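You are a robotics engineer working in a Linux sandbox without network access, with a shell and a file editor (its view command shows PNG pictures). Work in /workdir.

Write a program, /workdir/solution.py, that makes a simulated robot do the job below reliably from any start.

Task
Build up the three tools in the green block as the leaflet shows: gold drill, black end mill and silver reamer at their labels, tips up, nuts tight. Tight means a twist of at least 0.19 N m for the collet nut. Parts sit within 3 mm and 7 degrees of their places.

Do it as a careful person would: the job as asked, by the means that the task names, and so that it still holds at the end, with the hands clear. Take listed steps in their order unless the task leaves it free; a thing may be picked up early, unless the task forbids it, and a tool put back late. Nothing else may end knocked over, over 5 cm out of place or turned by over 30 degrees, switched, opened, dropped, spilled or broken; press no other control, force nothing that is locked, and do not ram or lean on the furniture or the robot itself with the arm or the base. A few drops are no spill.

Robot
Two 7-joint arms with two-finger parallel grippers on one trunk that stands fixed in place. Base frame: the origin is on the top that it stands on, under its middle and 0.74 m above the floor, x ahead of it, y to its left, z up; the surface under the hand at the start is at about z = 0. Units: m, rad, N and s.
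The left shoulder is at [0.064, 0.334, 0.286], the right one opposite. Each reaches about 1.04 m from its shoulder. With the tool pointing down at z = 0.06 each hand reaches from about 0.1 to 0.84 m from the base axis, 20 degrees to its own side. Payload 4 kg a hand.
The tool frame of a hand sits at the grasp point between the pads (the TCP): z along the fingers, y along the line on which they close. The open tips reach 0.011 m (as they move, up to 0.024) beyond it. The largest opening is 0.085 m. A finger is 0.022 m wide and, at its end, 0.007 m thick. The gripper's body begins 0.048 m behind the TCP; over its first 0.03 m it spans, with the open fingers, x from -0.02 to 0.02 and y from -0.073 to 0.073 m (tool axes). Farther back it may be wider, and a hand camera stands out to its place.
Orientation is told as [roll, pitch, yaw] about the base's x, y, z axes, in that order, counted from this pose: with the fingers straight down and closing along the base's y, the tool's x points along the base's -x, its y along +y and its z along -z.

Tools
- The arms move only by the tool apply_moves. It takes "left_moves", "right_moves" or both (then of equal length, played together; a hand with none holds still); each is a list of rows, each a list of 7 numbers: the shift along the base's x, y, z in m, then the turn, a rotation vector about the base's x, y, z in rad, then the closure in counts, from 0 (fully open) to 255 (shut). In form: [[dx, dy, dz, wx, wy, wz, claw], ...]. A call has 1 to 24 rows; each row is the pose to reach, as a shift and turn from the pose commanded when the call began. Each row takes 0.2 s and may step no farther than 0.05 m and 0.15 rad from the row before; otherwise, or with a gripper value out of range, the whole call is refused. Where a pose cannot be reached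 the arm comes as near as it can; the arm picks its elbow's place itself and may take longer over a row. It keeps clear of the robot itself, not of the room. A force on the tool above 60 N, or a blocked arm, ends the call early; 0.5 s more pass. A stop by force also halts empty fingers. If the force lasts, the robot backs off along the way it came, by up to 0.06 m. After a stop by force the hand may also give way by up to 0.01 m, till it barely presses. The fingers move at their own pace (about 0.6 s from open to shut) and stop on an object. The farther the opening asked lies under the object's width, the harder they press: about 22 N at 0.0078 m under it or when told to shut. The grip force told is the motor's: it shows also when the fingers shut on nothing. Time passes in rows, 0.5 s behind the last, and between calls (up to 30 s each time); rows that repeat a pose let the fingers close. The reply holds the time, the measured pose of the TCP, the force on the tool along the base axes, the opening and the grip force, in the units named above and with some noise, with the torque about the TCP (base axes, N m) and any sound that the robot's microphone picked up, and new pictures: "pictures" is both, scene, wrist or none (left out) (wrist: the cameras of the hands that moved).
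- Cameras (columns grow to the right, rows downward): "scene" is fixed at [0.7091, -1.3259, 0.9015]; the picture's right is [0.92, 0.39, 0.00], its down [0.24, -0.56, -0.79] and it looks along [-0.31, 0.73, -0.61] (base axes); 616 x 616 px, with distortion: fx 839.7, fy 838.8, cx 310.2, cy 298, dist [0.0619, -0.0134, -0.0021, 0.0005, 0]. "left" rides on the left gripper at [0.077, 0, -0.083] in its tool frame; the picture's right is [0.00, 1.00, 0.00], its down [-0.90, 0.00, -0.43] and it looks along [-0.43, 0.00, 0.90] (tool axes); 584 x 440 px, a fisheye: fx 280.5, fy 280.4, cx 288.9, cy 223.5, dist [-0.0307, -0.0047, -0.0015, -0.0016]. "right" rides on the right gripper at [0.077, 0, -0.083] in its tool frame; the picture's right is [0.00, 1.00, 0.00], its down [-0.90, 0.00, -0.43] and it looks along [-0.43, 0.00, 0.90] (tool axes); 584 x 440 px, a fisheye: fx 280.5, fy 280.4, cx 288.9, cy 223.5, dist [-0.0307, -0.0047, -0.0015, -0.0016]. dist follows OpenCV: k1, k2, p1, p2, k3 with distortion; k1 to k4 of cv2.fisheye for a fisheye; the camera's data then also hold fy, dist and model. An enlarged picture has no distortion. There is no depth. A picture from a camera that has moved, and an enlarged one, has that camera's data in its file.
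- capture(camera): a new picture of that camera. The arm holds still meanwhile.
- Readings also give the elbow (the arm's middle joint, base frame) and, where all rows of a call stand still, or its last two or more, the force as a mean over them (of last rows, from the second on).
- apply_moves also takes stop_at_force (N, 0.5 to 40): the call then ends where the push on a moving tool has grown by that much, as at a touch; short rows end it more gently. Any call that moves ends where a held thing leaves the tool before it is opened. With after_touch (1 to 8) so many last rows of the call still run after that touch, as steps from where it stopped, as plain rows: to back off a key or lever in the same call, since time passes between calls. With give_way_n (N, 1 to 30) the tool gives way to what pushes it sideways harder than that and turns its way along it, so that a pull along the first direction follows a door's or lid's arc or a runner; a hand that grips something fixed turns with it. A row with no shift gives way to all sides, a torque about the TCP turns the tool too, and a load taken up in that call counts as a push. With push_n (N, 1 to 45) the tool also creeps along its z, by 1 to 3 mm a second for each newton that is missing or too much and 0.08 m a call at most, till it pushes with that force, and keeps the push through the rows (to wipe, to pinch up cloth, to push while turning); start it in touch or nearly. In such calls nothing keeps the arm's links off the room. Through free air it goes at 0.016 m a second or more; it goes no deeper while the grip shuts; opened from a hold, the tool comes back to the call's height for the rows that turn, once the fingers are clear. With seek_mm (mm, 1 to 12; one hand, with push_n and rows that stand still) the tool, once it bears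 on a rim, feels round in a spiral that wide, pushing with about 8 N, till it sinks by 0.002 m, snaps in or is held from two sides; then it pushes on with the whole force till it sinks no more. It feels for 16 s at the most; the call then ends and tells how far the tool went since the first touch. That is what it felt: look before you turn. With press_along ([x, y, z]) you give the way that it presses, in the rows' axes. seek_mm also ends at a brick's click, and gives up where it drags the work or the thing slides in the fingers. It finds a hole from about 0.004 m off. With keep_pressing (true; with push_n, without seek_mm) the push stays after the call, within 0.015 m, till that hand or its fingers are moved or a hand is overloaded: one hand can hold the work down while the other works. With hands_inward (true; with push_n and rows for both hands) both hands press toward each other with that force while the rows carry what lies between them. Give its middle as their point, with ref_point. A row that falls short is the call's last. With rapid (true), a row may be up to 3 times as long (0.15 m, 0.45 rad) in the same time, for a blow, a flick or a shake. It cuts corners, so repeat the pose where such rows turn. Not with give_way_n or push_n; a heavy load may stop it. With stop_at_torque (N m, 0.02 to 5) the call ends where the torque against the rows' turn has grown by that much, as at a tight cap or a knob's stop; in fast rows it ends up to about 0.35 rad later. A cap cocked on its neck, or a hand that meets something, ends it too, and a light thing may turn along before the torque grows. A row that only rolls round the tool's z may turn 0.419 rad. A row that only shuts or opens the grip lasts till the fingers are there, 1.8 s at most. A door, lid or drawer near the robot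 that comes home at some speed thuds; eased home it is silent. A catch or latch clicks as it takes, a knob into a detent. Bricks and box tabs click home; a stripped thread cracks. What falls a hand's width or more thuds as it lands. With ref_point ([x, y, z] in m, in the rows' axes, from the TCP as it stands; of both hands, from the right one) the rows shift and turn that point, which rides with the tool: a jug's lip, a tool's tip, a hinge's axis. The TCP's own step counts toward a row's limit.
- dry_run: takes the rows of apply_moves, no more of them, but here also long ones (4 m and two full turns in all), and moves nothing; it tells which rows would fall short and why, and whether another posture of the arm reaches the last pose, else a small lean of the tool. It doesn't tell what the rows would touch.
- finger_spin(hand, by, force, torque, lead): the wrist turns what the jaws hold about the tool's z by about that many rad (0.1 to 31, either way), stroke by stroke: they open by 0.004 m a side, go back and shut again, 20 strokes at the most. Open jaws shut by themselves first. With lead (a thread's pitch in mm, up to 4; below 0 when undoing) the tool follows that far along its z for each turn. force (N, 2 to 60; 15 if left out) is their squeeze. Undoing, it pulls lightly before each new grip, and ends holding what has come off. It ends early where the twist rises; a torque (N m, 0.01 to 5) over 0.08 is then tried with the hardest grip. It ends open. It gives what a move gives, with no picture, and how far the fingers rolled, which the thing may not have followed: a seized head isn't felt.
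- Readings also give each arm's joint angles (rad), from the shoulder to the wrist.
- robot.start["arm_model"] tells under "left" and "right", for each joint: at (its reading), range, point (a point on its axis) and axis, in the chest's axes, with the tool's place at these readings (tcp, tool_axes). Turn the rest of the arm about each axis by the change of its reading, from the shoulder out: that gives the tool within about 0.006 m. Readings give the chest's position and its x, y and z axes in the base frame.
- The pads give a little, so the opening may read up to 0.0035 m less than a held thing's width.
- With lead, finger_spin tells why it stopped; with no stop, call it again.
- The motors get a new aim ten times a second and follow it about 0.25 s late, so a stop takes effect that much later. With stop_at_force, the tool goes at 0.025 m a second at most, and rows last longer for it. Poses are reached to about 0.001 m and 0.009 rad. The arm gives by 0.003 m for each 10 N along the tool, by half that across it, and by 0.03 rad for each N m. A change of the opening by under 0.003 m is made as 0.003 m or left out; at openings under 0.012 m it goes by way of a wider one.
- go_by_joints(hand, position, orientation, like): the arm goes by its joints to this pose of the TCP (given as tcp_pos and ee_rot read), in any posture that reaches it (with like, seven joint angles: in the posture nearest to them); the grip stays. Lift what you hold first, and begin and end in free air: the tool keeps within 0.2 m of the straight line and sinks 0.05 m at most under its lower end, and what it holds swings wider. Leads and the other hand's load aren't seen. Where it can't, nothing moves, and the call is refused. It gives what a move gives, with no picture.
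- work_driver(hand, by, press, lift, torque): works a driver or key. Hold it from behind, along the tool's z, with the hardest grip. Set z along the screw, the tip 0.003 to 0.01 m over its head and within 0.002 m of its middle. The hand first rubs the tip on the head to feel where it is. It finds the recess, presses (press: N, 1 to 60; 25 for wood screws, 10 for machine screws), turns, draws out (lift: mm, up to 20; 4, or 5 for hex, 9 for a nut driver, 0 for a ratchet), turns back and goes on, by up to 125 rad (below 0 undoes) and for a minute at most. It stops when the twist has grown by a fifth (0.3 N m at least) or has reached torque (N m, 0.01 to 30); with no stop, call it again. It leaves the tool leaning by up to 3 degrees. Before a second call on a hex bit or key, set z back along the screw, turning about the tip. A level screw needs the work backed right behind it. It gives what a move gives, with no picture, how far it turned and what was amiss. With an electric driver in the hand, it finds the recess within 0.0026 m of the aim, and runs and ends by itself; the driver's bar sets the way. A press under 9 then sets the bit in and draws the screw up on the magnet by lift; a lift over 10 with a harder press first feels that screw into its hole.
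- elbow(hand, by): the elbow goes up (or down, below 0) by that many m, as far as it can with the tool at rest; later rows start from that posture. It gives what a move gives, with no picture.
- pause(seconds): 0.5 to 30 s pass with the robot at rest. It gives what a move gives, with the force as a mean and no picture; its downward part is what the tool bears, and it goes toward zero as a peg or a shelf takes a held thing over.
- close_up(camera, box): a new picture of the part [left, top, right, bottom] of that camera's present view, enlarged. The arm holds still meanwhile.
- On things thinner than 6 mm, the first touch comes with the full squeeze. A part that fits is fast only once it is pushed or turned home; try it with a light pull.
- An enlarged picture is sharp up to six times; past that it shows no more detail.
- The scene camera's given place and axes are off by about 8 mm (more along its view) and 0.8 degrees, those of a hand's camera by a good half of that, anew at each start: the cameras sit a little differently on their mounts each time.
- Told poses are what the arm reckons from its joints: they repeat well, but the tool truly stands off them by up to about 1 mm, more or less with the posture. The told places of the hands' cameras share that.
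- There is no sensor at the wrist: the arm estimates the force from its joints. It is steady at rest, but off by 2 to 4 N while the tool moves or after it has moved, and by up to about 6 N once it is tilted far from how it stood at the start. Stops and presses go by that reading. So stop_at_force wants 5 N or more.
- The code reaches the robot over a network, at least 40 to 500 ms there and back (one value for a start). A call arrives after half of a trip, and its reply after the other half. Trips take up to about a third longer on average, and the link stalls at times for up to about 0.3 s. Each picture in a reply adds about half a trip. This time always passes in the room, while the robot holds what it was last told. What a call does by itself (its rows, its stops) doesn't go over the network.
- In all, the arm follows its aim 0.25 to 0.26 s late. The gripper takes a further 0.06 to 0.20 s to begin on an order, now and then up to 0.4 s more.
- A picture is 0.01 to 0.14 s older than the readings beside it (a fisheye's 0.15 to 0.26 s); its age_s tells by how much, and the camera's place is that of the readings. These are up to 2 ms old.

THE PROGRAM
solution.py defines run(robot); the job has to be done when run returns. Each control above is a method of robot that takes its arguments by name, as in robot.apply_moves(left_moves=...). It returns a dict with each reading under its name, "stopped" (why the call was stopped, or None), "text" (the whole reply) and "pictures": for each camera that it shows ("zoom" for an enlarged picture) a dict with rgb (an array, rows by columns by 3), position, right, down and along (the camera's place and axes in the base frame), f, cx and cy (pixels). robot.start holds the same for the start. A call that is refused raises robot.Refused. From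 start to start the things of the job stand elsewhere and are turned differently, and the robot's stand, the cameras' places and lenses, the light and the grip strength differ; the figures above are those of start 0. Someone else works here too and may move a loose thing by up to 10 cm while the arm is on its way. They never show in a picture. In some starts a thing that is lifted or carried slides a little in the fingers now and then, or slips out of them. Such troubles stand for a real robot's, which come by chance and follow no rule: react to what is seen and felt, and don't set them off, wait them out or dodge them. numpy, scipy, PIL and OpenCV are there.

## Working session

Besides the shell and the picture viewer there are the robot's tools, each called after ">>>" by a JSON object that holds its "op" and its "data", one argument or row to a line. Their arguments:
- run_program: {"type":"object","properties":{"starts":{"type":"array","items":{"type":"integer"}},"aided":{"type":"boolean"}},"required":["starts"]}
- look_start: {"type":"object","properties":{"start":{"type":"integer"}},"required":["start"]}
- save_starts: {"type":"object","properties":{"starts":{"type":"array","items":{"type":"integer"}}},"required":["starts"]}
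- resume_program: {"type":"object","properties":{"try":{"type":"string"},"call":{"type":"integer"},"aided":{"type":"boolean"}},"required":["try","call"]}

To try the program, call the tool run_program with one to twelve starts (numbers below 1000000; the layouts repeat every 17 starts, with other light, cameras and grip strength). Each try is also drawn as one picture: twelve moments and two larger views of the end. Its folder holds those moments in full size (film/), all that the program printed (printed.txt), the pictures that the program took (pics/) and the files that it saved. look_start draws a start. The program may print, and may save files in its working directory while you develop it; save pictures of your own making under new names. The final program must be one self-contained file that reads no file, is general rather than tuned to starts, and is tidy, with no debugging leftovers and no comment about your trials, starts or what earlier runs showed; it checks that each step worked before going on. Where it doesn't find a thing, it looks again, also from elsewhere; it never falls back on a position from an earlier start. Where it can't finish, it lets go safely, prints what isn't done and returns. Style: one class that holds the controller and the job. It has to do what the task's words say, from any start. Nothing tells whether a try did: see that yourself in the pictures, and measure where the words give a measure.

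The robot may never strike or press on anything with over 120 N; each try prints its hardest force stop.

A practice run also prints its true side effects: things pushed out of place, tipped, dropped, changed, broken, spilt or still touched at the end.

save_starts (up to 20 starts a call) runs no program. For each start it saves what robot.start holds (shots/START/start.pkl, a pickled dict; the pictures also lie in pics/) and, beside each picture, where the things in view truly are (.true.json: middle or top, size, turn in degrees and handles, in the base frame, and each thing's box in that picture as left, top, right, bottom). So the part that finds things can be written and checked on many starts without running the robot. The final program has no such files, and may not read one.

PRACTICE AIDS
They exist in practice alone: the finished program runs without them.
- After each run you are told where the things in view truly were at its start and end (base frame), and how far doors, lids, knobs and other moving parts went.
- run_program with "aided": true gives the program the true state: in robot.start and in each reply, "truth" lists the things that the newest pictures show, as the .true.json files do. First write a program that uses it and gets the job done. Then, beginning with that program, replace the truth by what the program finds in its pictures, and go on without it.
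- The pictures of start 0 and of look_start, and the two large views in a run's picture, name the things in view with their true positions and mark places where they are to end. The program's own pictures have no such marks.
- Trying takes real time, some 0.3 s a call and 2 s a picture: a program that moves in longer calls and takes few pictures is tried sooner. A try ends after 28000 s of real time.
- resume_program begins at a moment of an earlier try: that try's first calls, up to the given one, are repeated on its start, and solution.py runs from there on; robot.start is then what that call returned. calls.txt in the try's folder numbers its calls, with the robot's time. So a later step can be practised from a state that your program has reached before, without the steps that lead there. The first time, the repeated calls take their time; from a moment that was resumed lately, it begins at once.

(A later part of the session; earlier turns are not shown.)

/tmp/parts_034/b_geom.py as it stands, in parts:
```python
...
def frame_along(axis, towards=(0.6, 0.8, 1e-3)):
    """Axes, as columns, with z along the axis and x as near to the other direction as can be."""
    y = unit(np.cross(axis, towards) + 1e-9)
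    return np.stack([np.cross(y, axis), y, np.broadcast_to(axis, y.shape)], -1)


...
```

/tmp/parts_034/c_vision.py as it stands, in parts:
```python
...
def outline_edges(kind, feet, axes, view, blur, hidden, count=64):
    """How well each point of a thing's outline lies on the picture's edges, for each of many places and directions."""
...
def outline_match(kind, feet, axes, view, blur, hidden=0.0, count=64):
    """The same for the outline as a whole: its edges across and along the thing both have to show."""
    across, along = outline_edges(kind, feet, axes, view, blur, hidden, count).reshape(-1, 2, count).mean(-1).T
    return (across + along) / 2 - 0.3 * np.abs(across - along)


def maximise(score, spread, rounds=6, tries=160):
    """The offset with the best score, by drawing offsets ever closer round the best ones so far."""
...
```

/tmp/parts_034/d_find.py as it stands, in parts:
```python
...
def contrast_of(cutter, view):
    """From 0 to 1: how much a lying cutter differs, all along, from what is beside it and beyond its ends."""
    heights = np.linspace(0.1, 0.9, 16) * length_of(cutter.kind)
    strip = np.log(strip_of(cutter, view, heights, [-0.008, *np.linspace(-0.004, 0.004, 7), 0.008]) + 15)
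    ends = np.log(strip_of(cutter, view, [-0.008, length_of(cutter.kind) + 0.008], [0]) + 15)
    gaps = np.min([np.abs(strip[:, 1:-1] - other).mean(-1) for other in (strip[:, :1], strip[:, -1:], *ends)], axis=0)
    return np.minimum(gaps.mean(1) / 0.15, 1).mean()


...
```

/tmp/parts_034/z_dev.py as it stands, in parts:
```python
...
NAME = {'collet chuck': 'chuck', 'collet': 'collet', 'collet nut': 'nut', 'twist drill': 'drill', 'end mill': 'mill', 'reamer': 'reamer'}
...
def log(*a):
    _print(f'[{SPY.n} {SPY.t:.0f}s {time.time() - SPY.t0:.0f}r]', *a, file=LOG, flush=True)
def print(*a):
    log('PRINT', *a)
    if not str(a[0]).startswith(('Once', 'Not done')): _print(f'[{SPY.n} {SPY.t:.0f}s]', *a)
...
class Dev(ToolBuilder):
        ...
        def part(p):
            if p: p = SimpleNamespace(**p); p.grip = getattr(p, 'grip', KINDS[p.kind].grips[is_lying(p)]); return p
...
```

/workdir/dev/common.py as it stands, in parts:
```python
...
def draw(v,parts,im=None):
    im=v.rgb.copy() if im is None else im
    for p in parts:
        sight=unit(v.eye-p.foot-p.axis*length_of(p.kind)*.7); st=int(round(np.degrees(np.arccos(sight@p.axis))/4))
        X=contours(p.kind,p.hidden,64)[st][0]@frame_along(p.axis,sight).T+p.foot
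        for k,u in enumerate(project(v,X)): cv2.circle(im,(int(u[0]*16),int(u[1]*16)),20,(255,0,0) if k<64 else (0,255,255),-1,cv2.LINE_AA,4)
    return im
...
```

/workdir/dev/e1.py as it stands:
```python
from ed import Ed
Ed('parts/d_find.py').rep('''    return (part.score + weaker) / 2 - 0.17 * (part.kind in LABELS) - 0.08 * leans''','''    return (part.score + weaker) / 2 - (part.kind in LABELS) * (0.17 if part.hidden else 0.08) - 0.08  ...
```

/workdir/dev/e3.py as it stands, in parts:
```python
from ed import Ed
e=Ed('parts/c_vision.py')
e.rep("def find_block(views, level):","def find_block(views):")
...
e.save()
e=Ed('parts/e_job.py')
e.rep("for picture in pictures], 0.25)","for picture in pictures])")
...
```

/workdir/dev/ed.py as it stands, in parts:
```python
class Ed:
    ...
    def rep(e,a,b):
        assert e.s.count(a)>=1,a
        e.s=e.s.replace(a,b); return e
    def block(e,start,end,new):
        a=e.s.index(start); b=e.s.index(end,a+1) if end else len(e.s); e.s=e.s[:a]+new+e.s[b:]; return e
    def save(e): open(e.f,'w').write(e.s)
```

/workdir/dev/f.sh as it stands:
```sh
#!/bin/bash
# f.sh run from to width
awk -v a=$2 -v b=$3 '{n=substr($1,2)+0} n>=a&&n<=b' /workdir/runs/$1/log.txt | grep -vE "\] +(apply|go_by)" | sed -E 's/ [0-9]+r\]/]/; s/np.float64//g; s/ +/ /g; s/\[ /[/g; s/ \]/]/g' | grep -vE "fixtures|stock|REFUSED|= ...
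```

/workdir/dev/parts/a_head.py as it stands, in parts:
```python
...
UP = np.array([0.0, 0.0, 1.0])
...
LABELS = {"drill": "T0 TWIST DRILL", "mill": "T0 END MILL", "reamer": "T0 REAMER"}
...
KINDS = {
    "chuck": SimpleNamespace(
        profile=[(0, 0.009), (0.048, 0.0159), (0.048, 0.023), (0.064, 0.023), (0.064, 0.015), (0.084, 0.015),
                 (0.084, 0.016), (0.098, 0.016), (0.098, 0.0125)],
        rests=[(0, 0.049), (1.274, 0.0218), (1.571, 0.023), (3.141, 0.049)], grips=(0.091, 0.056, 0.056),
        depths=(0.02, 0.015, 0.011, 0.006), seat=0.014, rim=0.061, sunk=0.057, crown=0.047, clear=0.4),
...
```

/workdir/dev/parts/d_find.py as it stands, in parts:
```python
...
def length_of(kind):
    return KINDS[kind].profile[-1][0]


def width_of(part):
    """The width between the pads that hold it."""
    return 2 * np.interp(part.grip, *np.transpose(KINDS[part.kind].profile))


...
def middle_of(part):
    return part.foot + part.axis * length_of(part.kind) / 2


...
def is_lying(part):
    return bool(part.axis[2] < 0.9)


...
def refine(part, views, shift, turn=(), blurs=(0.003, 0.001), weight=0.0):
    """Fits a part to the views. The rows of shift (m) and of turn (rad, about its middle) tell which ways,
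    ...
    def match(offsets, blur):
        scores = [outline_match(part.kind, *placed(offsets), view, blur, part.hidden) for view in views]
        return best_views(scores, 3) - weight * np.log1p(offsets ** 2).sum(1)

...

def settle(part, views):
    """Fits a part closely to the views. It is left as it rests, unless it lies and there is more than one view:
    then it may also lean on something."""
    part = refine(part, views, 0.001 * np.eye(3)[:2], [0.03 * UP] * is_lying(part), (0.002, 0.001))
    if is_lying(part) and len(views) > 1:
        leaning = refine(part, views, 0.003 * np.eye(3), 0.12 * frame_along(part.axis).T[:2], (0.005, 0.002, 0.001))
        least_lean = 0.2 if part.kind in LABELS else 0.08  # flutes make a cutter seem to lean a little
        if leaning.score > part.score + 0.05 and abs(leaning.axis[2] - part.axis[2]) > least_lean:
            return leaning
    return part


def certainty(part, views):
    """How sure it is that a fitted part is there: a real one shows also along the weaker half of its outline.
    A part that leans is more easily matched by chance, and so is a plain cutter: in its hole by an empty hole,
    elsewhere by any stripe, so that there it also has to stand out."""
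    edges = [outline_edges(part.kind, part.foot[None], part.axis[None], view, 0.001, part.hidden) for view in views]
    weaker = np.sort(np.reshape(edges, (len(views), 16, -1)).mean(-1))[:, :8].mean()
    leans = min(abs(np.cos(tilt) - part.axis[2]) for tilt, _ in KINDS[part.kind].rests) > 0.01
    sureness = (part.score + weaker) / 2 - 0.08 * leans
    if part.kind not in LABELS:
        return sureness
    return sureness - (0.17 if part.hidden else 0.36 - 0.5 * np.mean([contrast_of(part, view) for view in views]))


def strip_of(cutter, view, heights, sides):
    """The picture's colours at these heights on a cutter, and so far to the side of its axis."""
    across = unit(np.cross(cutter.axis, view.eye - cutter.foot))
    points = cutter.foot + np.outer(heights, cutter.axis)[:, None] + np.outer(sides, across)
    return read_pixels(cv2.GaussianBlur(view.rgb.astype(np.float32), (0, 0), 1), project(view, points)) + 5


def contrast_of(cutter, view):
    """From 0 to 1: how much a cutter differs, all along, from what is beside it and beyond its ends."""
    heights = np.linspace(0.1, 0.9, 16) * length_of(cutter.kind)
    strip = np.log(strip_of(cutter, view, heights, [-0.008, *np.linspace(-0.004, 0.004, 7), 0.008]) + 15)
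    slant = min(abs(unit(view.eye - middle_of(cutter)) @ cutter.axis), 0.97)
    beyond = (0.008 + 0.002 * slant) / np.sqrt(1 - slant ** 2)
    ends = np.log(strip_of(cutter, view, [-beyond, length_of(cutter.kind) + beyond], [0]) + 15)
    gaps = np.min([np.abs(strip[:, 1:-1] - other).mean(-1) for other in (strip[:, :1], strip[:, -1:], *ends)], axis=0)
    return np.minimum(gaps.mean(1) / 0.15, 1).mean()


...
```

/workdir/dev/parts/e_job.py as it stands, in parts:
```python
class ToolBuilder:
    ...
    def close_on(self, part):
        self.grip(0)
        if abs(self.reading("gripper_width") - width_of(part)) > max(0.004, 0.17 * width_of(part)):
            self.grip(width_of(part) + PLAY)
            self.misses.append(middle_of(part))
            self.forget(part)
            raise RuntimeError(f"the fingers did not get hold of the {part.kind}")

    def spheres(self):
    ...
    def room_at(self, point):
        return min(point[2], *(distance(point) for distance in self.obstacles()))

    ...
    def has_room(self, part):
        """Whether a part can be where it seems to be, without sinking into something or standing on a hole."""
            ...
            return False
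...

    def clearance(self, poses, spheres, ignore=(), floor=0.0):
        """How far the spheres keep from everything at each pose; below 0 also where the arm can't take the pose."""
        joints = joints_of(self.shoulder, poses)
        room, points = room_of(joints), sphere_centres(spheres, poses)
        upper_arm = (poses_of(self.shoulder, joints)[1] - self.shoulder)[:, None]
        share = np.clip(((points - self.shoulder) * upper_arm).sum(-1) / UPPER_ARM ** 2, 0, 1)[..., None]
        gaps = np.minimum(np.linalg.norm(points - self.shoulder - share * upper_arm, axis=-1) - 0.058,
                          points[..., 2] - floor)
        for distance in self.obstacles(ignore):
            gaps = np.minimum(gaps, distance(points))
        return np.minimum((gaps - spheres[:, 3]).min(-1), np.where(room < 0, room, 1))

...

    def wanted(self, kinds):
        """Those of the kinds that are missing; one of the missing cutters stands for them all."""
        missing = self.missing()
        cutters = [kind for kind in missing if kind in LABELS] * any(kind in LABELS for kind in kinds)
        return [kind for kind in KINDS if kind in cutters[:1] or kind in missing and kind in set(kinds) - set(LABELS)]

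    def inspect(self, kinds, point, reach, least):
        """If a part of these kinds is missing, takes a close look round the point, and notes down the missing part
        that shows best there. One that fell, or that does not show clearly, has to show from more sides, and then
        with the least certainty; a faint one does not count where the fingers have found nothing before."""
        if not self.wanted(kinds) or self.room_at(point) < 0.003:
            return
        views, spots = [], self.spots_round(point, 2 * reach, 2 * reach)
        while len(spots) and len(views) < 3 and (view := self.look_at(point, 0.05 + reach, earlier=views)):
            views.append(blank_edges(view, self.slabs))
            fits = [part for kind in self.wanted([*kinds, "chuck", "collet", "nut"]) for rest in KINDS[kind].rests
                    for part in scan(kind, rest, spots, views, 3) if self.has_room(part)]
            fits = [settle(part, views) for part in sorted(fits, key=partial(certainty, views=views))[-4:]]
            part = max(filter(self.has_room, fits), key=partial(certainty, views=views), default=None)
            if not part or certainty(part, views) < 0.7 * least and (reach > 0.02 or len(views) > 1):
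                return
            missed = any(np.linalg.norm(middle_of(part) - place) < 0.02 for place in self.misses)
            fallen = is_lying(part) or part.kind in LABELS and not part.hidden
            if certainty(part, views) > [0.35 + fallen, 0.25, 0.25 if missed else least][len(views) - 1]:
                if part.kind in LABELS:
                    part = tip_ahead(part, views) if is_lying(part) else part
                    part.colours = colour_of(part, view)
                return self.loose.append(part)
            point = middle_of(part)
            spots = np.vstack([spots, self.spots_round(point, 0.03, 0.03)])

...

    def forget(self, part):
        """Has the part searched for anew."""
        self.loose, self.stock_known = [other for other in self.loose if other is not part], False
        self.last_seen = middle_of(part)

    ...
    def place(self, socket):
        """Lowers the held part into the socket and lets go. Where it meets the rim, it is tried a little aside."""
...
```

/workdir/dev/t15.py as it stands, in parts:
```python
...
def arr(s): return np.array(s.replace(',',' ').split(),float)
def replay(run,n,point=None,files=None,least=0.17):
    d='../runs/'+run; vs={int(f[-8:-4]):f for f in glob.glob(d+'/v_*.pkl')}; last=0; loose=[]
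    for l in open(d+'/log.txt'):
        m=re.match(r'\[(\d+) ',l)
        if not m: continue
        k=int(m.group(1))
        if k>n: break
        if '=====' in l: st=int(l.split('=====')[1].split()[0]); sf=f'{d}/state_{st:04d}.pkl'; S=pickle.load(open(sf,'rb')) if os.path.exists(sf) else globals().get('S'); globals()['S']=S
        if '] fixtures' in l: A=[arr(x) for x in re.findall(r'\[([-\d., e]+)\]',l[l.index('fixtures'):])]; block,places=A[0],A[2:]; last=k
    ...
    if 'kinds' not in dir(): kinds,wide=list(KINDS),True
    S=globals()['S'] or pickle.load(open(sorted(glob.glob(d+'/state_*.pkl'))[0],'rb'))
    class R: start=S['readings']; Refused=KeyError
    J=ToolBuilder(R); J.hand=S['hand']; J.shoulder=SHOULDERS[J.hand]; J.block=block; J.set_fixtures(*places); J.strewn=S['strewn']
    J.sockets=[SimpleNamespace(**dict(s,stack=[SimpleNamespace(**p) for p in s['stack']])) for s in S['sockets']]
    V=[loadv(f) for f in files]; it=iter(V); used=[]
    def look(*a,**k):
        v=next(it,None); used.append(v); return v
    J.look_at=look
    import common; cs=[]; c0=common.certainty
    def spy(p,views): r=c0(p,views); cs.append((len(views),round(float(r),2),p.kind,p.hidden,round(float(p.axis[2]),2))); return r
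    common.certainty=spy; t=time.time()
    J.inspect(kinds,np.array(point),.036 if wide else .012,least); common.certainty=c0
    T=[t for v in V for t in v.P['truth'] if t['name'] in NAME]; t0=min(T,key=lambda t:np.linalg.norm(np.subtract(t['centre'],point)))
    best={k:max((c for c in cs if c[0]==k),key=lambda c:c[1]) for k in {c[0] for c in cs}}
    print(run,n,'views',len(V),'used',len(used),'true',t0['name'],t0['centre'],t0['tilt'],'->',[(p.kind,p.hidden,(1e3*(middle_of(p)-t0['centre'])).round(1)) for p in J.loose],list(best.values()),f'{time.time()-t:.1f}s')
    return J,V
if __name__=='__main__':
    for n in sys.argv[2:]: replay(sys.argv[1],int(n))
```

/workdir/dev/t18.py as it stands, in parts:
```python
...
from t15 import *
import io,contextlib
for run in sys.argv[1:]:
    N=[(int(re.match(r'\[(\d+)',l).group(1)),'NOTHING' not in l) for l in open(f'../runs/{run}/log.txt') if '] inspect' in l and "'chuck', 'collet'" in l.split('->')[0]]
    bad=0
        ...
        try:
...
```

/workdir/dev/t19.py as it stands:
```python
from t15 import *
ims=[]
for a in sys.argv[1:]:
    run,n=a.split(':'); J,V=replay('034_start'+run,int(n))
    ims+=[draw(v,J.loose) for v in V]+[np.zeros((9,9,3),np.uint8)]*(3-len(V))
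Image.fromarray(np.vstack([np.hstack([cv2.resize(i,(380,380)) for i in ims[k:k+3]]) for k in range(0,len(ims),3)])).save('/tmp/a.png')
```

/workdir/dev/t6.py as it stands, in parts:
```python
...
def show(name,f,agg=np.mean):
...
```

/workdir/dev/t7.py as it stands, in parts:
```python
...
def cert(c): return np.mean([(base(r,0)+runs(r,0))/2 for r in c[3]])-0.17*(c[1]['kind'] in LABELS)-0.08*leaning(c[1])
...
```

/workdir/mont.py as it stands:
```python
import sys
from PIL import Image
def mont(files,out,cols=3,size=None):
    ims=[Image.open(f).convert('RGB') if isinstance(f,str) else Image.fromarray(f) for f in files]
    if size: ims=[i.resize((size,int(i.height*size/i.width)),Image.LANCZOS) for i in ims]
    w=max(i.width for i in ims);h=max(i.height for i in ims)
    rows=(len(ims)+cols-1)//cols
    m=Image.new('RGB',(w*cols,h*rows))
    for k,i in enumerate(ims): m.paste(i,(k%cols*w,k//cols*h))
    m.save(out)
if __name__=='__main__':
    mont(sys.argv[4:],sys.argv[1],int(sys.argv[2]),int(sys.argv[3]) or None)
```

```bash
cd /workdir/dev; python3 - <<'EOF'
from ed import Ed
e=Ed('parts/d_find.py')
e.block('def certainty(','def strip_of(','''def certainty(part, views):
    """How sure it is that a fitted part is there: a real one shows also along the weaker half of its outline.
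    A part that leans is more easily matched by chance, and so is a plain cutter: one that stands has to show on both
    sides, one that lies has to stand out as well."""
    edges = [outline_edges(part.kind, part.foot[None], part.axis[None], view, 0.001, part.hidden) for view in views]
    if part.kind in LABELS and not is_lying(part):
        return np.reshape(edges, (len(views), 4, -1))[:, 2:].mean(-1).min(-1).mean() - 0.1
    weaker = np.sort(np.reshape(edges, (len(views), 16, -1)).mean(-1))[:, :8].mean()
    leans = min(abs(np.cos(tilt) - part.axis[2]) for tilt, _ in KINDS[part.kind].rests) > 0.01
    sureness = (part.score + weaker) / 2 - 0.08 * leans
    if part.kind in LABELS:
        return sureness - 0.36 + 0.5 * np.mean([contrast_of(part, view) for view in views])
    return sureness


''')
e.block('    slant = min(','    gaps = np.min([np.abs(strip','''    ends = np.log(strip_of(cutter, view, [-0.008, length_of(cutter.kind) + 0.008], [0]) + 15)
''')
e.rep("how much a cutter differs","how much a lying cutter differs")
e.save()
e=Ed('parts/e_job.py')
e.rep('''            missed = any(np.linalg.norm(middle_of(part) - place) < 0.02 for place in self.misses)
''','''            misses = sum(np.linalg.norm(middle_of(part) - place) < 0.02 for place in self.misses)
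''')
e.rep("> [0.35 + fallen, 0.25, 0.25 if missed else least][len(views) - 1]:","> [0.35 + fallen, 0.25, least][len(views) - 1] + 0.08 * misses:")
e.rep("with the least certainty; a faint one does not count where the fingers have found nothing before.","with the least certainty. It takes more where the hand has come in vain before.")
e.rep('''    def forget(self, part):
        """Has the part searched for anew."""
''','''    def forget(self, part, in_vain=False):
        """Has the part searched for anew; in_vain tells that it is not, or no longer, at its place."""
        self.misses += [middle_of(part)] * in_vain
''')
e.rep('''            self.misses.append(middle_of(part))
            self.forget(part)
''','''            self.forget(part, in_vain=True)
''')
e.rep('''                self.forget(part)
                self.unseated = None
''','''                self.forget(part, in_vain=True)
                self.unseated = None
''')
e.rep('''                    self.forget(part)
                    self.strewn = True
''','''                    self.forget(part, in_vain=True)
                    self.strewn = True
''')
e.save()
EOF
sed -i "s/^def replay(run,n,point=None,files=None,least=0.17):/def replay(run,n,point=None,files=None,least=0.17):\n    globals()['S']=None/" t15.py
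python3 t15.py 034_start120 335 853 912 1010 1126 1258;python3 -c "
from t15 import *
replay('034_start120',1350,[0.355,-0.438,0.012],sorted(glob.glob('../runs/034_start120/v_135[1-9].pkl')))"
(timeout 450 python3 t18.py 034_start102 034_start120 034_start207 034_start209 > /tmp/o1.txt 2>&1 &) ; timeout 450 python3 t18.py 034_start208 034_start213 034_start110 > /tmp/o2.txt 2>&1; cat /tmp/o1.txt /tmp/o2.txt | cut -c1-230
```

```text
034_start120 335 views 1 used 2 true end mill [0.481, -0.499, 0.059] 0 -> [] [(1, 0.57, 'drill', 0.0, 1.0)] 0.5s
034_start120 853 views 3 used 2 true twist drill [0.27, -0.248, 0.1] 0 -> [('drill', 0.0, array([-1.8, -0.2,  1. ]))] [(1, 0.44, 'drill', 0.0, -0.0), (2, 0.27, 'drill', 0.0, 1.0)] 1.6s
034_start120 912 views 2 used 2 true reamer [0.355, -0.438, 0.04] 0 -> [('reamer', 0.0, array([-0.7,  0.3,  0. ]))] [(1, 0.43, 'reamer', 0.0, 1.0), (2, 0.39, 'reamer', 0.0, 1.0)] 1.8s
034_start120 1010 views 2 used 2 true reamer [0.355, -0.438, 0.04] 0 -> [('reamer', 0.0, array([-0.3,  0.3,  0. ]))] [(1, 0.49, 'reamer', 0.0, 1.0), (2, 0.4, 'reamer', 0.0, 1.0)] 1.8s
034_start120 1126 views 3 used 2 true reamer [0.355, -0.438, 0.04] 0 -> [('reamer', 0.0, array([-1.6,  1. ,  0. ]))] [(1, 0.37, 'reamer', 0.0, 1.0), (2, 0.28, 'reamer', 0.0, 1.0)] 1.7s
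034_start120 1258 views 2 used 2 true reamer [0.355, -0.438, 0.04] 0 -> [('reamer', 0.0, array([-0.8,  0.3,  0. ]))] [(1, 0.54, 'reamer', 0.0, 1.0), (2, 0.46, 'reamer', 0.0, 1.0)] 1.9s
034_start120 1350 views 3 used 2 true reamer [0.355, -0.438, 0.04] 0 -> [('reamer', 0.0, array([-2. ,  0.9,  0. ]))] [(1, 0.44, 'reamer', 0.0, 1.0), (2, 0.32, 'reamer', 0.0, 1.0)] 2.0s
WRONG 034_start102 342 views 2 used 2 true end mill [0.451, -0.286, 0.005] 90 -> [('drill', 0.0, array([ -5.5,  -3.7, -10.4]))] [(1, 0.39, 'drill', 0.0, -0.0), (2, 0.46, 'drill', 0.0, -0.0)] 2.4s
034_start102 25 bad 1
034_start120 89 bad 0
  lost 034_start207 610 views 1 used 2 true twist drill [0.314, 0.32, 0.1] 0 -> [] [(1, 0.42, 'drill', 0.0, 1.0)] 0.4s
034_start207 19 bad 0
034_start209 19 bad 0
WRONG 034_start208 443 views 2 used 2 true end mill [0.402, -0.445, 0.018] 67 -> [('drill', 0.0, array([  7.2,   2.3, -13. ]))] [(1, 0.6, 'drill', 0.0, -0.0), (2, 0.55, 'drill', 0.0, -0.0)] 1.9s
034_start208 12 bad 1
  lost 034_start213 779 views 3 used 1 true collet chuck [0.364, -0.336, 0.063] 0 -> [] [(1, 0.09, 'drill', 0.0, -0.0)] 0.4s
034_start213 93 bad 0
  lost 034_start110 321 views 2 used 3 true collet [0.603, -0.472, 0.011] 82 -> [] [(1, 0.3, 'collet', 0.0, 0.13), (2, 0.3, 'collet', 0.0, 0.13)] 2.5s
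WRONG 034_start110 854 views 2 used 2 true end mill [0.252, -0.328, 0.011] 100 -> [('drill', 0.0, array([-1.8,  6.7, -6. ]))] [(1, 0.48, 'drill', 0.0, -0.0), (2, 0.46, 'drill', 0.0, -0.0)] 2.0s
  lost 034_start110 1025 views 1 used 2 true twist drill [0.26, -0.259, 0.1] 0 -> [] [(1, 0.38, 'drill', 0.0, 1.0)] 0.4s
  lost 034_start110 1071 views 1 used 2 true twist drill [0.26, -0.259, 0.1] 0 -> [] [(1, 0.37, 'drill', 0.0, 1.0)] 0.4s
  lost 034_start110 1125 views 1 used 2 true twist drill [0.26, -0.259, 0.1] 0 -> [] [(1, 0.4, 'drill', 0.0, 1.0)] 0.4s
034_start110 52 bad 1
```

```bash
cd /workdir/dev; python3 t19.py 102:342 208:443 110:854; ./f.sh 034_start208 440 470 200 | head -20;  ./f.sh 034_start110 850 935 200 | head; ./f.sh 034_start102 340 360 200 | head -8
```

```text
034_start102 342 views 2 used 2 true end mill [0.451, -0.286, 0.005] 90 -> [('drill', 0.0, array([ -5.5,  -3.7, -10.4]))] [(1, 0.39, 'drill', 0.0, -0.0), (2, 0.46, 'drill', 0.0, -0.0)] 2.1s
034_start208 443 views 2 used 2 true end mill [0.402, -0.445, 0.018] 67 -> [('drill', 0.0, array([  7.2,   2.3, -13. ]))] [(1, 0.6, 'drill', 0.0, -0.0), (2, 0.55, 'drill', 0.0, -0.0)] 1.7s
034_start110 854 views 2 used 2 true end mill [0.252, -0.328, 0.011] 100 -> [('drill', 0.0, array([-1.8,  6.7, -6. ]))] [(1, 0.48, 'drill', 0.0, -0.0), (2, 0.46, 'drill', 0.0, -0.0)] 1.8s
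[443 1005s] inspect ['chuck', 'collet'] [0.401 -0.4437 0.012] -> reamer mid [0.411 -0.4438 0.005] tilt 90.0 score 0.42 ERR [9. 1.2 -13.] true tilt 67 yaw -74.0 [('reamer', 0.47), ('reamer', 0.42), ('r
[443 1005s] take mill mid [0.4068 -0.4411 0.005] tilt 90.0 score 0.42 ERR [4.8 3.9 -13.] true tilt 67 yaw -74.0 socket 0.0
[444 1009s] take mill mid [0.4068 -0.4411 0.005] tilt 90.0 score 0.42 ERR [4.8 3.9 -13.] true tilt 67 yaw -74.0 socket None
[447 1019s] hover reamer mid [0.411 -0.4438 0.005] tilt 90.0 score 0.42 ERR [9. 1.2 -13.] true tilt 67 yaw -74.0
[448 1026s] hover reamer mid [0.411 -0.4438 0.005] tilt 90.0 score 0.42 ERR [9. 1.2 -13.] true tilt 67 yaw -74.0
[854 1754s] inspect ['chuck', 'collet'] [0.2426 -0.339 0.012] -> reamer mid [0.2492 -0.323 0.005] tilt 90.0 score 0.40 ERR [-2.8 5. -6.] true tilt 100 yaw -33.0 [('reamer', 0.44), ('reamer', 0.42), ('
[854 1754s] take mill mid [0.2516 -0.3186 0.005] tilt 90.0 score 0.40 ERR [-0.4 9.4 -6.] true tilt 100 yaw -33.0 socket 0.0
[855 1757s] take mill mid [0.2516 -0.3186 0.005] tilt 90.0 score 0.40 ERR [-0.4 9.4 -6.] true tilt 100 yaw -33.0 socket None
[859 1764s] hover mill mid [0.2516 -0.3186 0.005] tilt 90.0 score 0.40 ERR [-0.4 9.4 -6.] true tilt 100 yaw -33.0
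[860 1769s] hover mill mid [0.2516 -0.3186 0.005] tilt 90.0 score 0.40 ERR [-0.4 9.4 -6.] true tilt 100 yaw -33.0
[895 1833s] inspect ['chuck', 'collet'] [0.1938 -0.2901 0.012] -> reamer mid [0.1935 -0.2865 0.005] tilt 90.0 score 0.44 ERR [1.5 1.5 -4.] true tilt 98 yaw -46.0 [('reamer', 0.53), ('reamer', 0.44), (
[895 1833s] take mill mid [0.1901 -0.2902 0.005] tilt 90.0 score 0.44 ERR [-1.9 -2.2 -4.] true tilt 98 yaw -46.0 socket 0.0
[896 1836s] take mill mid [0.1901 -0.2902 0.005] tilt 90.0 score 0.44 ERR [-1.9 -2.2 -4.] true tilt 98 yaw -46.0 socket None
[899 1840s] hover reamer mid [0.1935 -0.2865 0.005] tilt 90.0 score 0.44 ERR [1.5 1.5 -4.] true tilt 98 yaw -46.0
[900 1846s] hover reamer mid [0.1935 -0.2865 0.005] tilt 90.0 score 0.44 ERR [1.5 1.5 -4.] true tilt 98 yaw -46.0
[342 695s] inspect ['chuck', 'collet'] [0.457 -0.2813 0.012] -> reamer mid [0.4449 -0.2903 0.005] tilt 90.0 score 0.14 ERR [-6.1 -4.3 -0.] true tilt 90 yaw -45.0 [('reamer', 0.46), ('reamer', 0.38), (
[342 695s] take mill mid [0.4412 -0.2937 0.005] tilt 90.0 score 0.14 ERR [-9.8 -7.7 -0.] true tilt 90 yaw -45.0 socket 0.0
[351 712s] hover mill mid [0.4494 -0.2865 0.005] tilt 90.0 score 0.81 ERR [-1.6 -0.5 -0.] true tilt 90 yaw -45.0
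[354 722s] taken [0.4737 -0.2633 0.0273 0.002 0.527 0.78] held [0.048 0. 0.0538] [-0.8642 -0. -0.5031]
```

View /tmp/a.png

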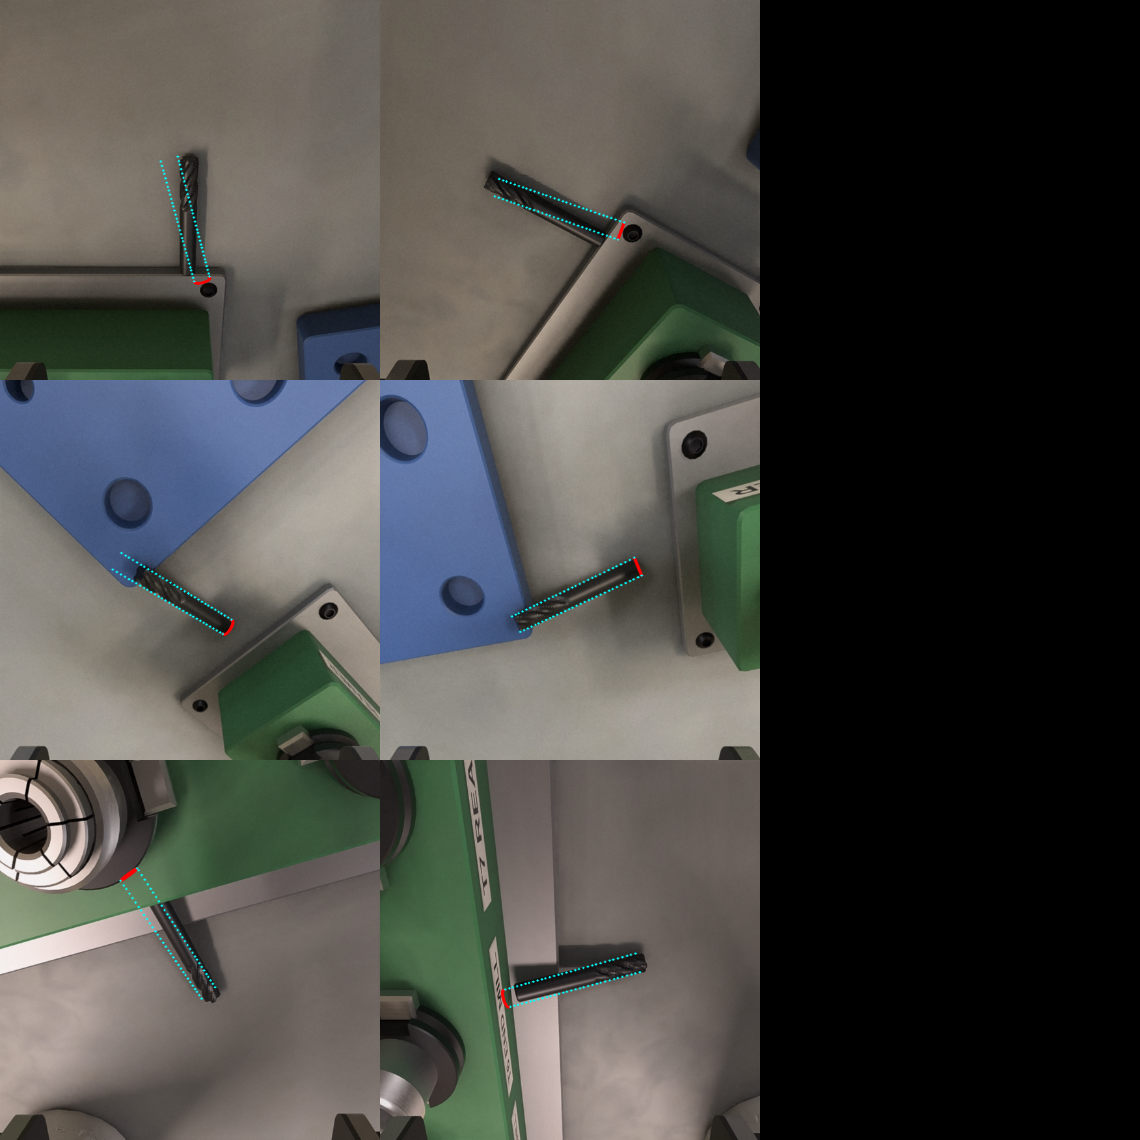

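```bash
cd /workdir/dev; cp -r parts /tmp/parts_035a; cat > t22.py <<'EOF'
"""replays inspections with the dropped kind known; prints what is found"""
from t15 import *
import io,contextlib,common
def one(run,n):
    o=io.StringIO()
    with contextlib.redirect_stdout(o): J,V=replay(run,n,hook=hook)
    T=[t for v in V for t in v.P['truth'] if t['name'] in NAME]
    return J,V,T,o.getvalue()
def hook(J,V,point):
    T=[t for v in V for t in v.P['truth'] if NAME.get(t['name']) in LABELS and np.linalg.norm(np.subtract(t['centre'],point))<.06 and t['tilt']>20]
    if T:
        k=NAME[T[0]['name']]; m=J.missing; J.missing=lambda:[x for x in m() if x not in LABELS or x==k]
if __name__=='__main__':
  for run in sys.argv[1:]:
    N=[int(re.match(r'\[(\d+)',l).group(1)) for l in open(f'../runs/{run}/log.txt') if '] inspect' in l and "'chuck', 'collet'" in l.split('->')[0]]
    for n in N[:45]:
        try: J,V,T,o=one(run,n)
        except (IndexError,ValueError,AttributeError) as e: continue
        near=[t for t in T if NAME[t['name']] in LABELS and t['tilt']>20 and np.linalg.norm(np.subtract(t['centre'],J.point))<.05]
        for p in J.loose:
            S=[t for t in T if NAME[t['name']]==p.kind or p.kind in LABELS and NAME[t['name']] in LABELS]
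            t=min(S,key=lambda t:np.linalg.norm(middle_of(p)-t['centre']),default=None); e=np.linalg.norm(middle_of(p)-t['centre']) if t else 1
            if e>.004 or p.kind in LABELS or abs(np.degrees(np.arccos(p.axis[2]))-t['tilt'])>4: print('WRONG' if e>.004 else 'ok',run[9:],n,p.kind,f'{e*1e3:.1f}mm tilt {np.degrees(np.arccos(p.axis[2])):.0f}/{t and t["tilt"]} cert {J.cert}',flush=True)
        if not J.loose and (near or max(J.cert[1:]+[0])>.12): print('MISSED' if near else 'near false',run[9:],n,near[:1] and (near[0]['name'],near[0]['tilt']),len(V),J.cert,flush=True)
EOF
python3 - <<'EOF'
s=open('t15.py').read()
s=s.replace("least=0.17):","least=0.17,hook=None):").replace("    J.look_at=look\n","    J.look_at=look; J.point=np.array(point)\n    if hook: hook(J,V,point)\n").replace("    print(run,n,'views'","    J.cert=[c[1] for c in best.values()]\n    print(run,n,'views'")
open('t15.py','w').write(s)
EOF
cat > both.sh <<'EOF'
#!/bin/bash
timeout 560 python3 t22.py 034_start102 034_start120 034_start207 034_start209 034_start208 > /tmp/o1.txt 2>&1 &
timeout 560 python3 t22.py 034_start213 034_start110 031_start{11,15,21,26,37,38,39,43,44,50} > /tmp/o2.txt 2>&1; wait; cat /tmp/o1.txt /tmp/o2.txt | cut -c1-150
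EOF
chmod +x both.sh; time ./both.sh
```

```text
WRONG 102 306 mill 11.8mm tilt 109/90 cert [0.44, 0.45]
WRONG 102 342 mill 18.4mm tilt 116/90 cert [0.4, 0.47]
ok 102 605 drill 1.4mm tilt 0/0 cert [0.28, 0.34]
ok 120 417 drill 1.8mm tilt 0/0 cert [0.39, 0.25, 0.25]
ok 120 736 drill 1.7mm tilt 0/0 cert [0.39, 0.26]
ok 120 853 drill 2.1mm tilt 0/0 cert [0.44, 0.27]
ok 120 912 reamer 0.7mm tilt 0/0 cert [0.43, 0.39]
ok 207 685 reamer 0.6mm tilt 90/90 cert [0.49, 0.47]
ok 207 725 reamer 1.1mm tilt 90/90 cert [0.33, 0.23, 0.36]
near false 209 349 [] 2 [0.23, 0.18]
ok 209 498 drill 0.7mm tilt 0/0 cert [0.25, 0.12, 0.18]
WRONG 208 443 mill 6.3mm tilt 70/67 cert [0.62, 0.57]
ok 208 484 mill 0.3mm tilt 90/90 cert [0.71, 0.73]
ok 208 562 drill 0.7mm tilt 90/90 cert [0.6, 0.6]
ok 208 660 drill 2.8mm tilt 78/83 cert [0.69, 0.53]
ok 208 700 drill 0.2mm tilt 90/90 cert [0.55, 0.52]
ok 208 740 drill 1.2mm tilt 90/90 cert [0.66, 0.7]
ok 208 780 drill 1.6mm tilt 90/90 cert [0.82, 0.71]
ok 208 886 drill 1.5mm tilt 90/90 cert [0.59, 0.56]
near false 213 482 [] 2 [0.15, 0.13]
near false 213 519 [] 2 [0.3, 0.13]
near false 110 321 [] 2 [0.3, 0.3]
near false 110 332 [] 2 [0.26, 0.16]
near false 110 372 [] 2 [0.38, 0.16]
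near false 110 379 [] 3 [0.42, 0.2, 0.16]
near false 110 406 [] 2 [0.35, 0.23]
near false 110 417 [] 2 [0.56, 0.31]
near false 110 626 [] 3 [0.34, 0.19, 0.16]
near false 110 668 [] 2 [0.21, 0.18]
near false 110 698 [] 3 [0.17, 0.18, 0.12]
WRONG 110 854 mill 9.7mm tilt 90/100 cert [0.56, 0.54]
WRONG 110 895 mill 4.7mm tilt 90/98 cert [0.75, 0.63]
WRONG 110 935 mill 5.9mm tilt 78/90 cert [0.81, 0.75]
WRONG 37 210 drill 472.8mm tilt 0/0 cert [0.25, 0.32]
near false 38 347 [] 2 [0.24, 0.29]
real	2m35.638s
user	4m13.194s
sys	0m2.217s
```

```bash
cd /workdir/dev; python3 - <<'EOF'
from ed import Ed
e=Ed('parts/c_vision.py')
e.rep('''    """The same for the outline as a whole: its edges across and along the thing both have to show."""
    across, along = outline_edges(kind, feet, axes, view, blur, hidden, count).reshape(-1, 2, count).mean(-1).T
''','''    """The same for the outline as a whole: its edges across and along the thing both have to show.
    A bare cutter has but one short edge across it, which counts for less."""
    across, along = outline_edges(kind, feet, axes, view, blur, hidden, count).reshape(-1, 2, count).mean(-1).T
    if kind in LABELS and not hidden:
        return 0.2 * across + 0.8 * along
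''')
e.save()
e=Ed('parts/d_find.py')
e.block('def settle(','def certainty(','''def settle(part, views):
    """Fits a part closely to the views, as it rests."""
    return refine(part, views, 0.001 * np.eye(3)[:2], [0.03 * UP] * is_lying(part), (0.002, 0.001))


def let_lean(part, views):
    """The same for a lying part that may lean on something, which takes more than one view."""
    return refine(part, views, 0.003 * np.eye(3), 0.12 * frame_along(part.axis).T[:2], (0.005, 0.002, 0.001))


''')
e.save()
e=Ed('parts/e_job.py')
e.rep('''    def clearance(self, poses''','''    def unrest(self, part):
        """By how much a lying part sinks into something, or floats with one of its halves, beyond what a fit errs."""
        heights = np.linspace(0, length_of(part.kind), 12)
        gaps = [self.room_at(part.foot + height * part.axis) - radius_of(part.kind, height) for height in heights]
        return max(abs(min(gaps[:7])), abs(min(gaps[5:])), 0.002) - 0.002 if abs(part.axis[2]) < 0.7 else 0.0

    def clearance(self, poses''')
e.rep('''            part = max(filter(self.has_room, fits), key=partial(certainty, views=views), default=None)
''','''            fits += [let_lean(part, views) for part in fits if is_lying(part) and len(views) > 1]
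            part = max(filter(self.has_room, fits), default=None,
                       key=lambda part: certainty(part, views) - 20 * self.unrest(part))
''')
e.block('    def wanted(self','    def inspect(','''    def wanted(self, kinds):
        """Those of the kinds that are missing; one of the missing cutters stands for them all."""
        missing = self.missing()
        cutters = [kind for kind in [*kinds, *LABELS] if kind in LABELS and kind in missing and set(kinds) & set(LABELS)]
        return [kind for kind in KINDS if kind in cutters[:1] or kind in missing and kind in set(kinds) - set(LABELS)]

''')
e.save()
e=Ed('parts/d_find.py')
e.rep('''    return 2 * np.interp(part.grip, *np.transpose(KINDS[part.kind].profile))
''','''    return 2 * radius_of(part.kind, part.grip)
''')
e.rep('''def width_of(part):''','''def radius_of(kind, height):
    return np.interp(height, *np.transpose(KINDS[kind].profile))


def width_of(part):''')
e.save()
EOF
time ./both.sh
```

```text
ok 102 306 mill 1.3mm tilt 90/90 cert [0.62, 0.61]
ok 102 342 mill 0.8mm tilt 90/90 cert [0.55, 0.6]
ok 102 605 drill 1.3mm tilt 0/0 cert [0.28, 0.36]
ok 120 417 drill 2.1mm tilt 0/0 cert [0.39, 0.34]
ok 120 736 drill 1.7mm tilt 0/0 cert [0.38, 0.26]
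ok 120 853 drill 1.8mm tilt 0/0 cert [0.39, 0.31]
ok 120 912 reamer 0.6mm tilt 0/0 cert [0.45, 0.39]
ok 207 685 reamer 0.5mm tilt 90/90 cert [0.59, 0.59]
ok 207 725 reamer 1.2mm tilt 90/90 cert [0.53, 0.42]
near false 209 349 [] 2 [0.25, 0.22]
ok 209 498 drill 0.7mm tilt 0/0 cert [0.25, 0.13, 0.18]
WRONG 208 443 mill 6.6mm tilt 70/67 cert [0.62, 0.59]
ok 208 484 mill 0.3mm tilt 90/90 cert [0.72, 0.75]
ok 208 562 drill 0.8mm tilt 90/90 cert [0.67, 0.67]
ok 208 660 drill 0.5mm tilt 85/83 cert [0.7, 0.53]
ok 208 700 drill 1.5mm tilt 90/90 cert [0.63, 0.62]
ok 208 740 drill 1.0mm tilt 90/90 cert [0.74, 0.71]
ok 208 780 drill 1.6mm tilt 90/90 cert [0.83, 0.71]
ok 208 886 drill 1.5mm tilt 90/90 cert [0.7, 0.66]
near false 213 367 [] 3 [0.22, 0.14]
near false 213 519 [] 2 [0.3, 0.13]
near false 213 564 [] 2 [0.45, 0.26]
near false 110 321 [] 2 [0.3, 0.3]
near false 110 332 [] 2 [0.43, 0.18]
near false 110 372 [] 2 [0.36, 0.23]
near false 110 379 [] 3 [0.42, 0.2, 0.12]
near false 110 406 [] 2 [0.36, 0.23]
near false 110 417 [] 2 [0.56, 0.31]
near false 110 626 [] 3 [0.39, 0.19, 0.16]
near false 110 646 [] 2 [0.27, 0.13]
near false 110 668 [] 2 [0.19, 0.15]
near false 110 698 [] 3 [0.28, 0.18, 0.12]
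near false 110 714 [] 2 [0.29, 0.17]
WRONG 110 854 mill 6.5mm tilt 107/100 cert [0.61, 0.53]
ok 110 895 mill 3.2mm tilt 99/98 cert [0.8, 0.68]
ok 110 935 mill 1.8mm tilt 90/90 cert [0.86, 0.78]
WRONG 37 210 drill 471.4mm tilt 0/0 cert [0.25, 0.35]
near false 38 347 [] 2 [0.24, 0.29]
real	2m40.932s
user	4m16.289s
sys	0m2.106s
```

```bash
cd /workdir/dev; cat > t19.py <<'EOF'
from t15 import *
import common
ims=[]
for a in sys.argv[1:]:
    run,n=a.split(':'); C=[]; c0=common.certainty
    common.certainty=lambda p,views:(C.append((len(views),c0(p,views),p)),C[-1][1])[1]
    J,V=replay(run,int(n)); common.certainty=c0
    p=max(C,key=lambda c:c[:2])[2]; print(p.kind,p.foot,p.axis,J.has_room(p),J.unrest(p))
    ims+=[draw(v,J.loose or [p]) for v in V]+[np.zeros((9,9,3),np.uint8)]*(3-len(V))
Image.fromarray(np.vstack([np.hstack([cv2.resize(i,(380,380)) for i in ims[k:k+3]]) for k in range(0,len(ims),3)])).save('/tmp/a.png')
EOF
python3 t19.py 031_start37:210 031_start38:347 034_start110:417 034_start213:564
```

```text
031_start37 210 views 2 used 2 true collet [0.406, 0.184, 0.018] 0 -> [('drill', 0.0, array([194.6,  15.2,  20. ]))] [(1, 0.25, 'drill', 0.0, -0.0), (2, 0.35, 'drill', 0.0, 1.0)] 2.3s
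drill [0.6006 0.1992 0.    ] [0. 0. 1.] False 0.0
031_start38 347 views 2 used 3 true collet [0.563, -0.408, 0.011] 82 -> [] [(1, 0.24, 'collet', 0.0, 0.13), (2, 0.29, 'collet', 0.0, 0.13)] 2.6s
collet [ 0.5455 -0.4066  0.0088] [ 0.9905 -0.0447  0.1304] True 0.0
034_start110 417 views 2 used 3 true collet [0.41, -0.106, 0.011] 82 -> [] [(1, 0.56, 'drill', 0.0, -0.0), (2, 0.31, 'drill', 0.0, -0.0)] 2.1s
drill [ 0.6377 -0.2267  0.005 ] [-0.706   0.7082 -0.0002] True 0.0
034_start213 564 views 2 used 3 true collet chuck [0.364, -0.336, 0.063] 0 -> [] [(1, 0.45, 'drill', 0.0, -0.0), (2, 0.26, 'drill', 0.0, -0.0)] 1.8s
drill [ 0.4227 -0.3386  0.013 ] [-0.7028 -0.7114 -0.0002] True 0.0
```

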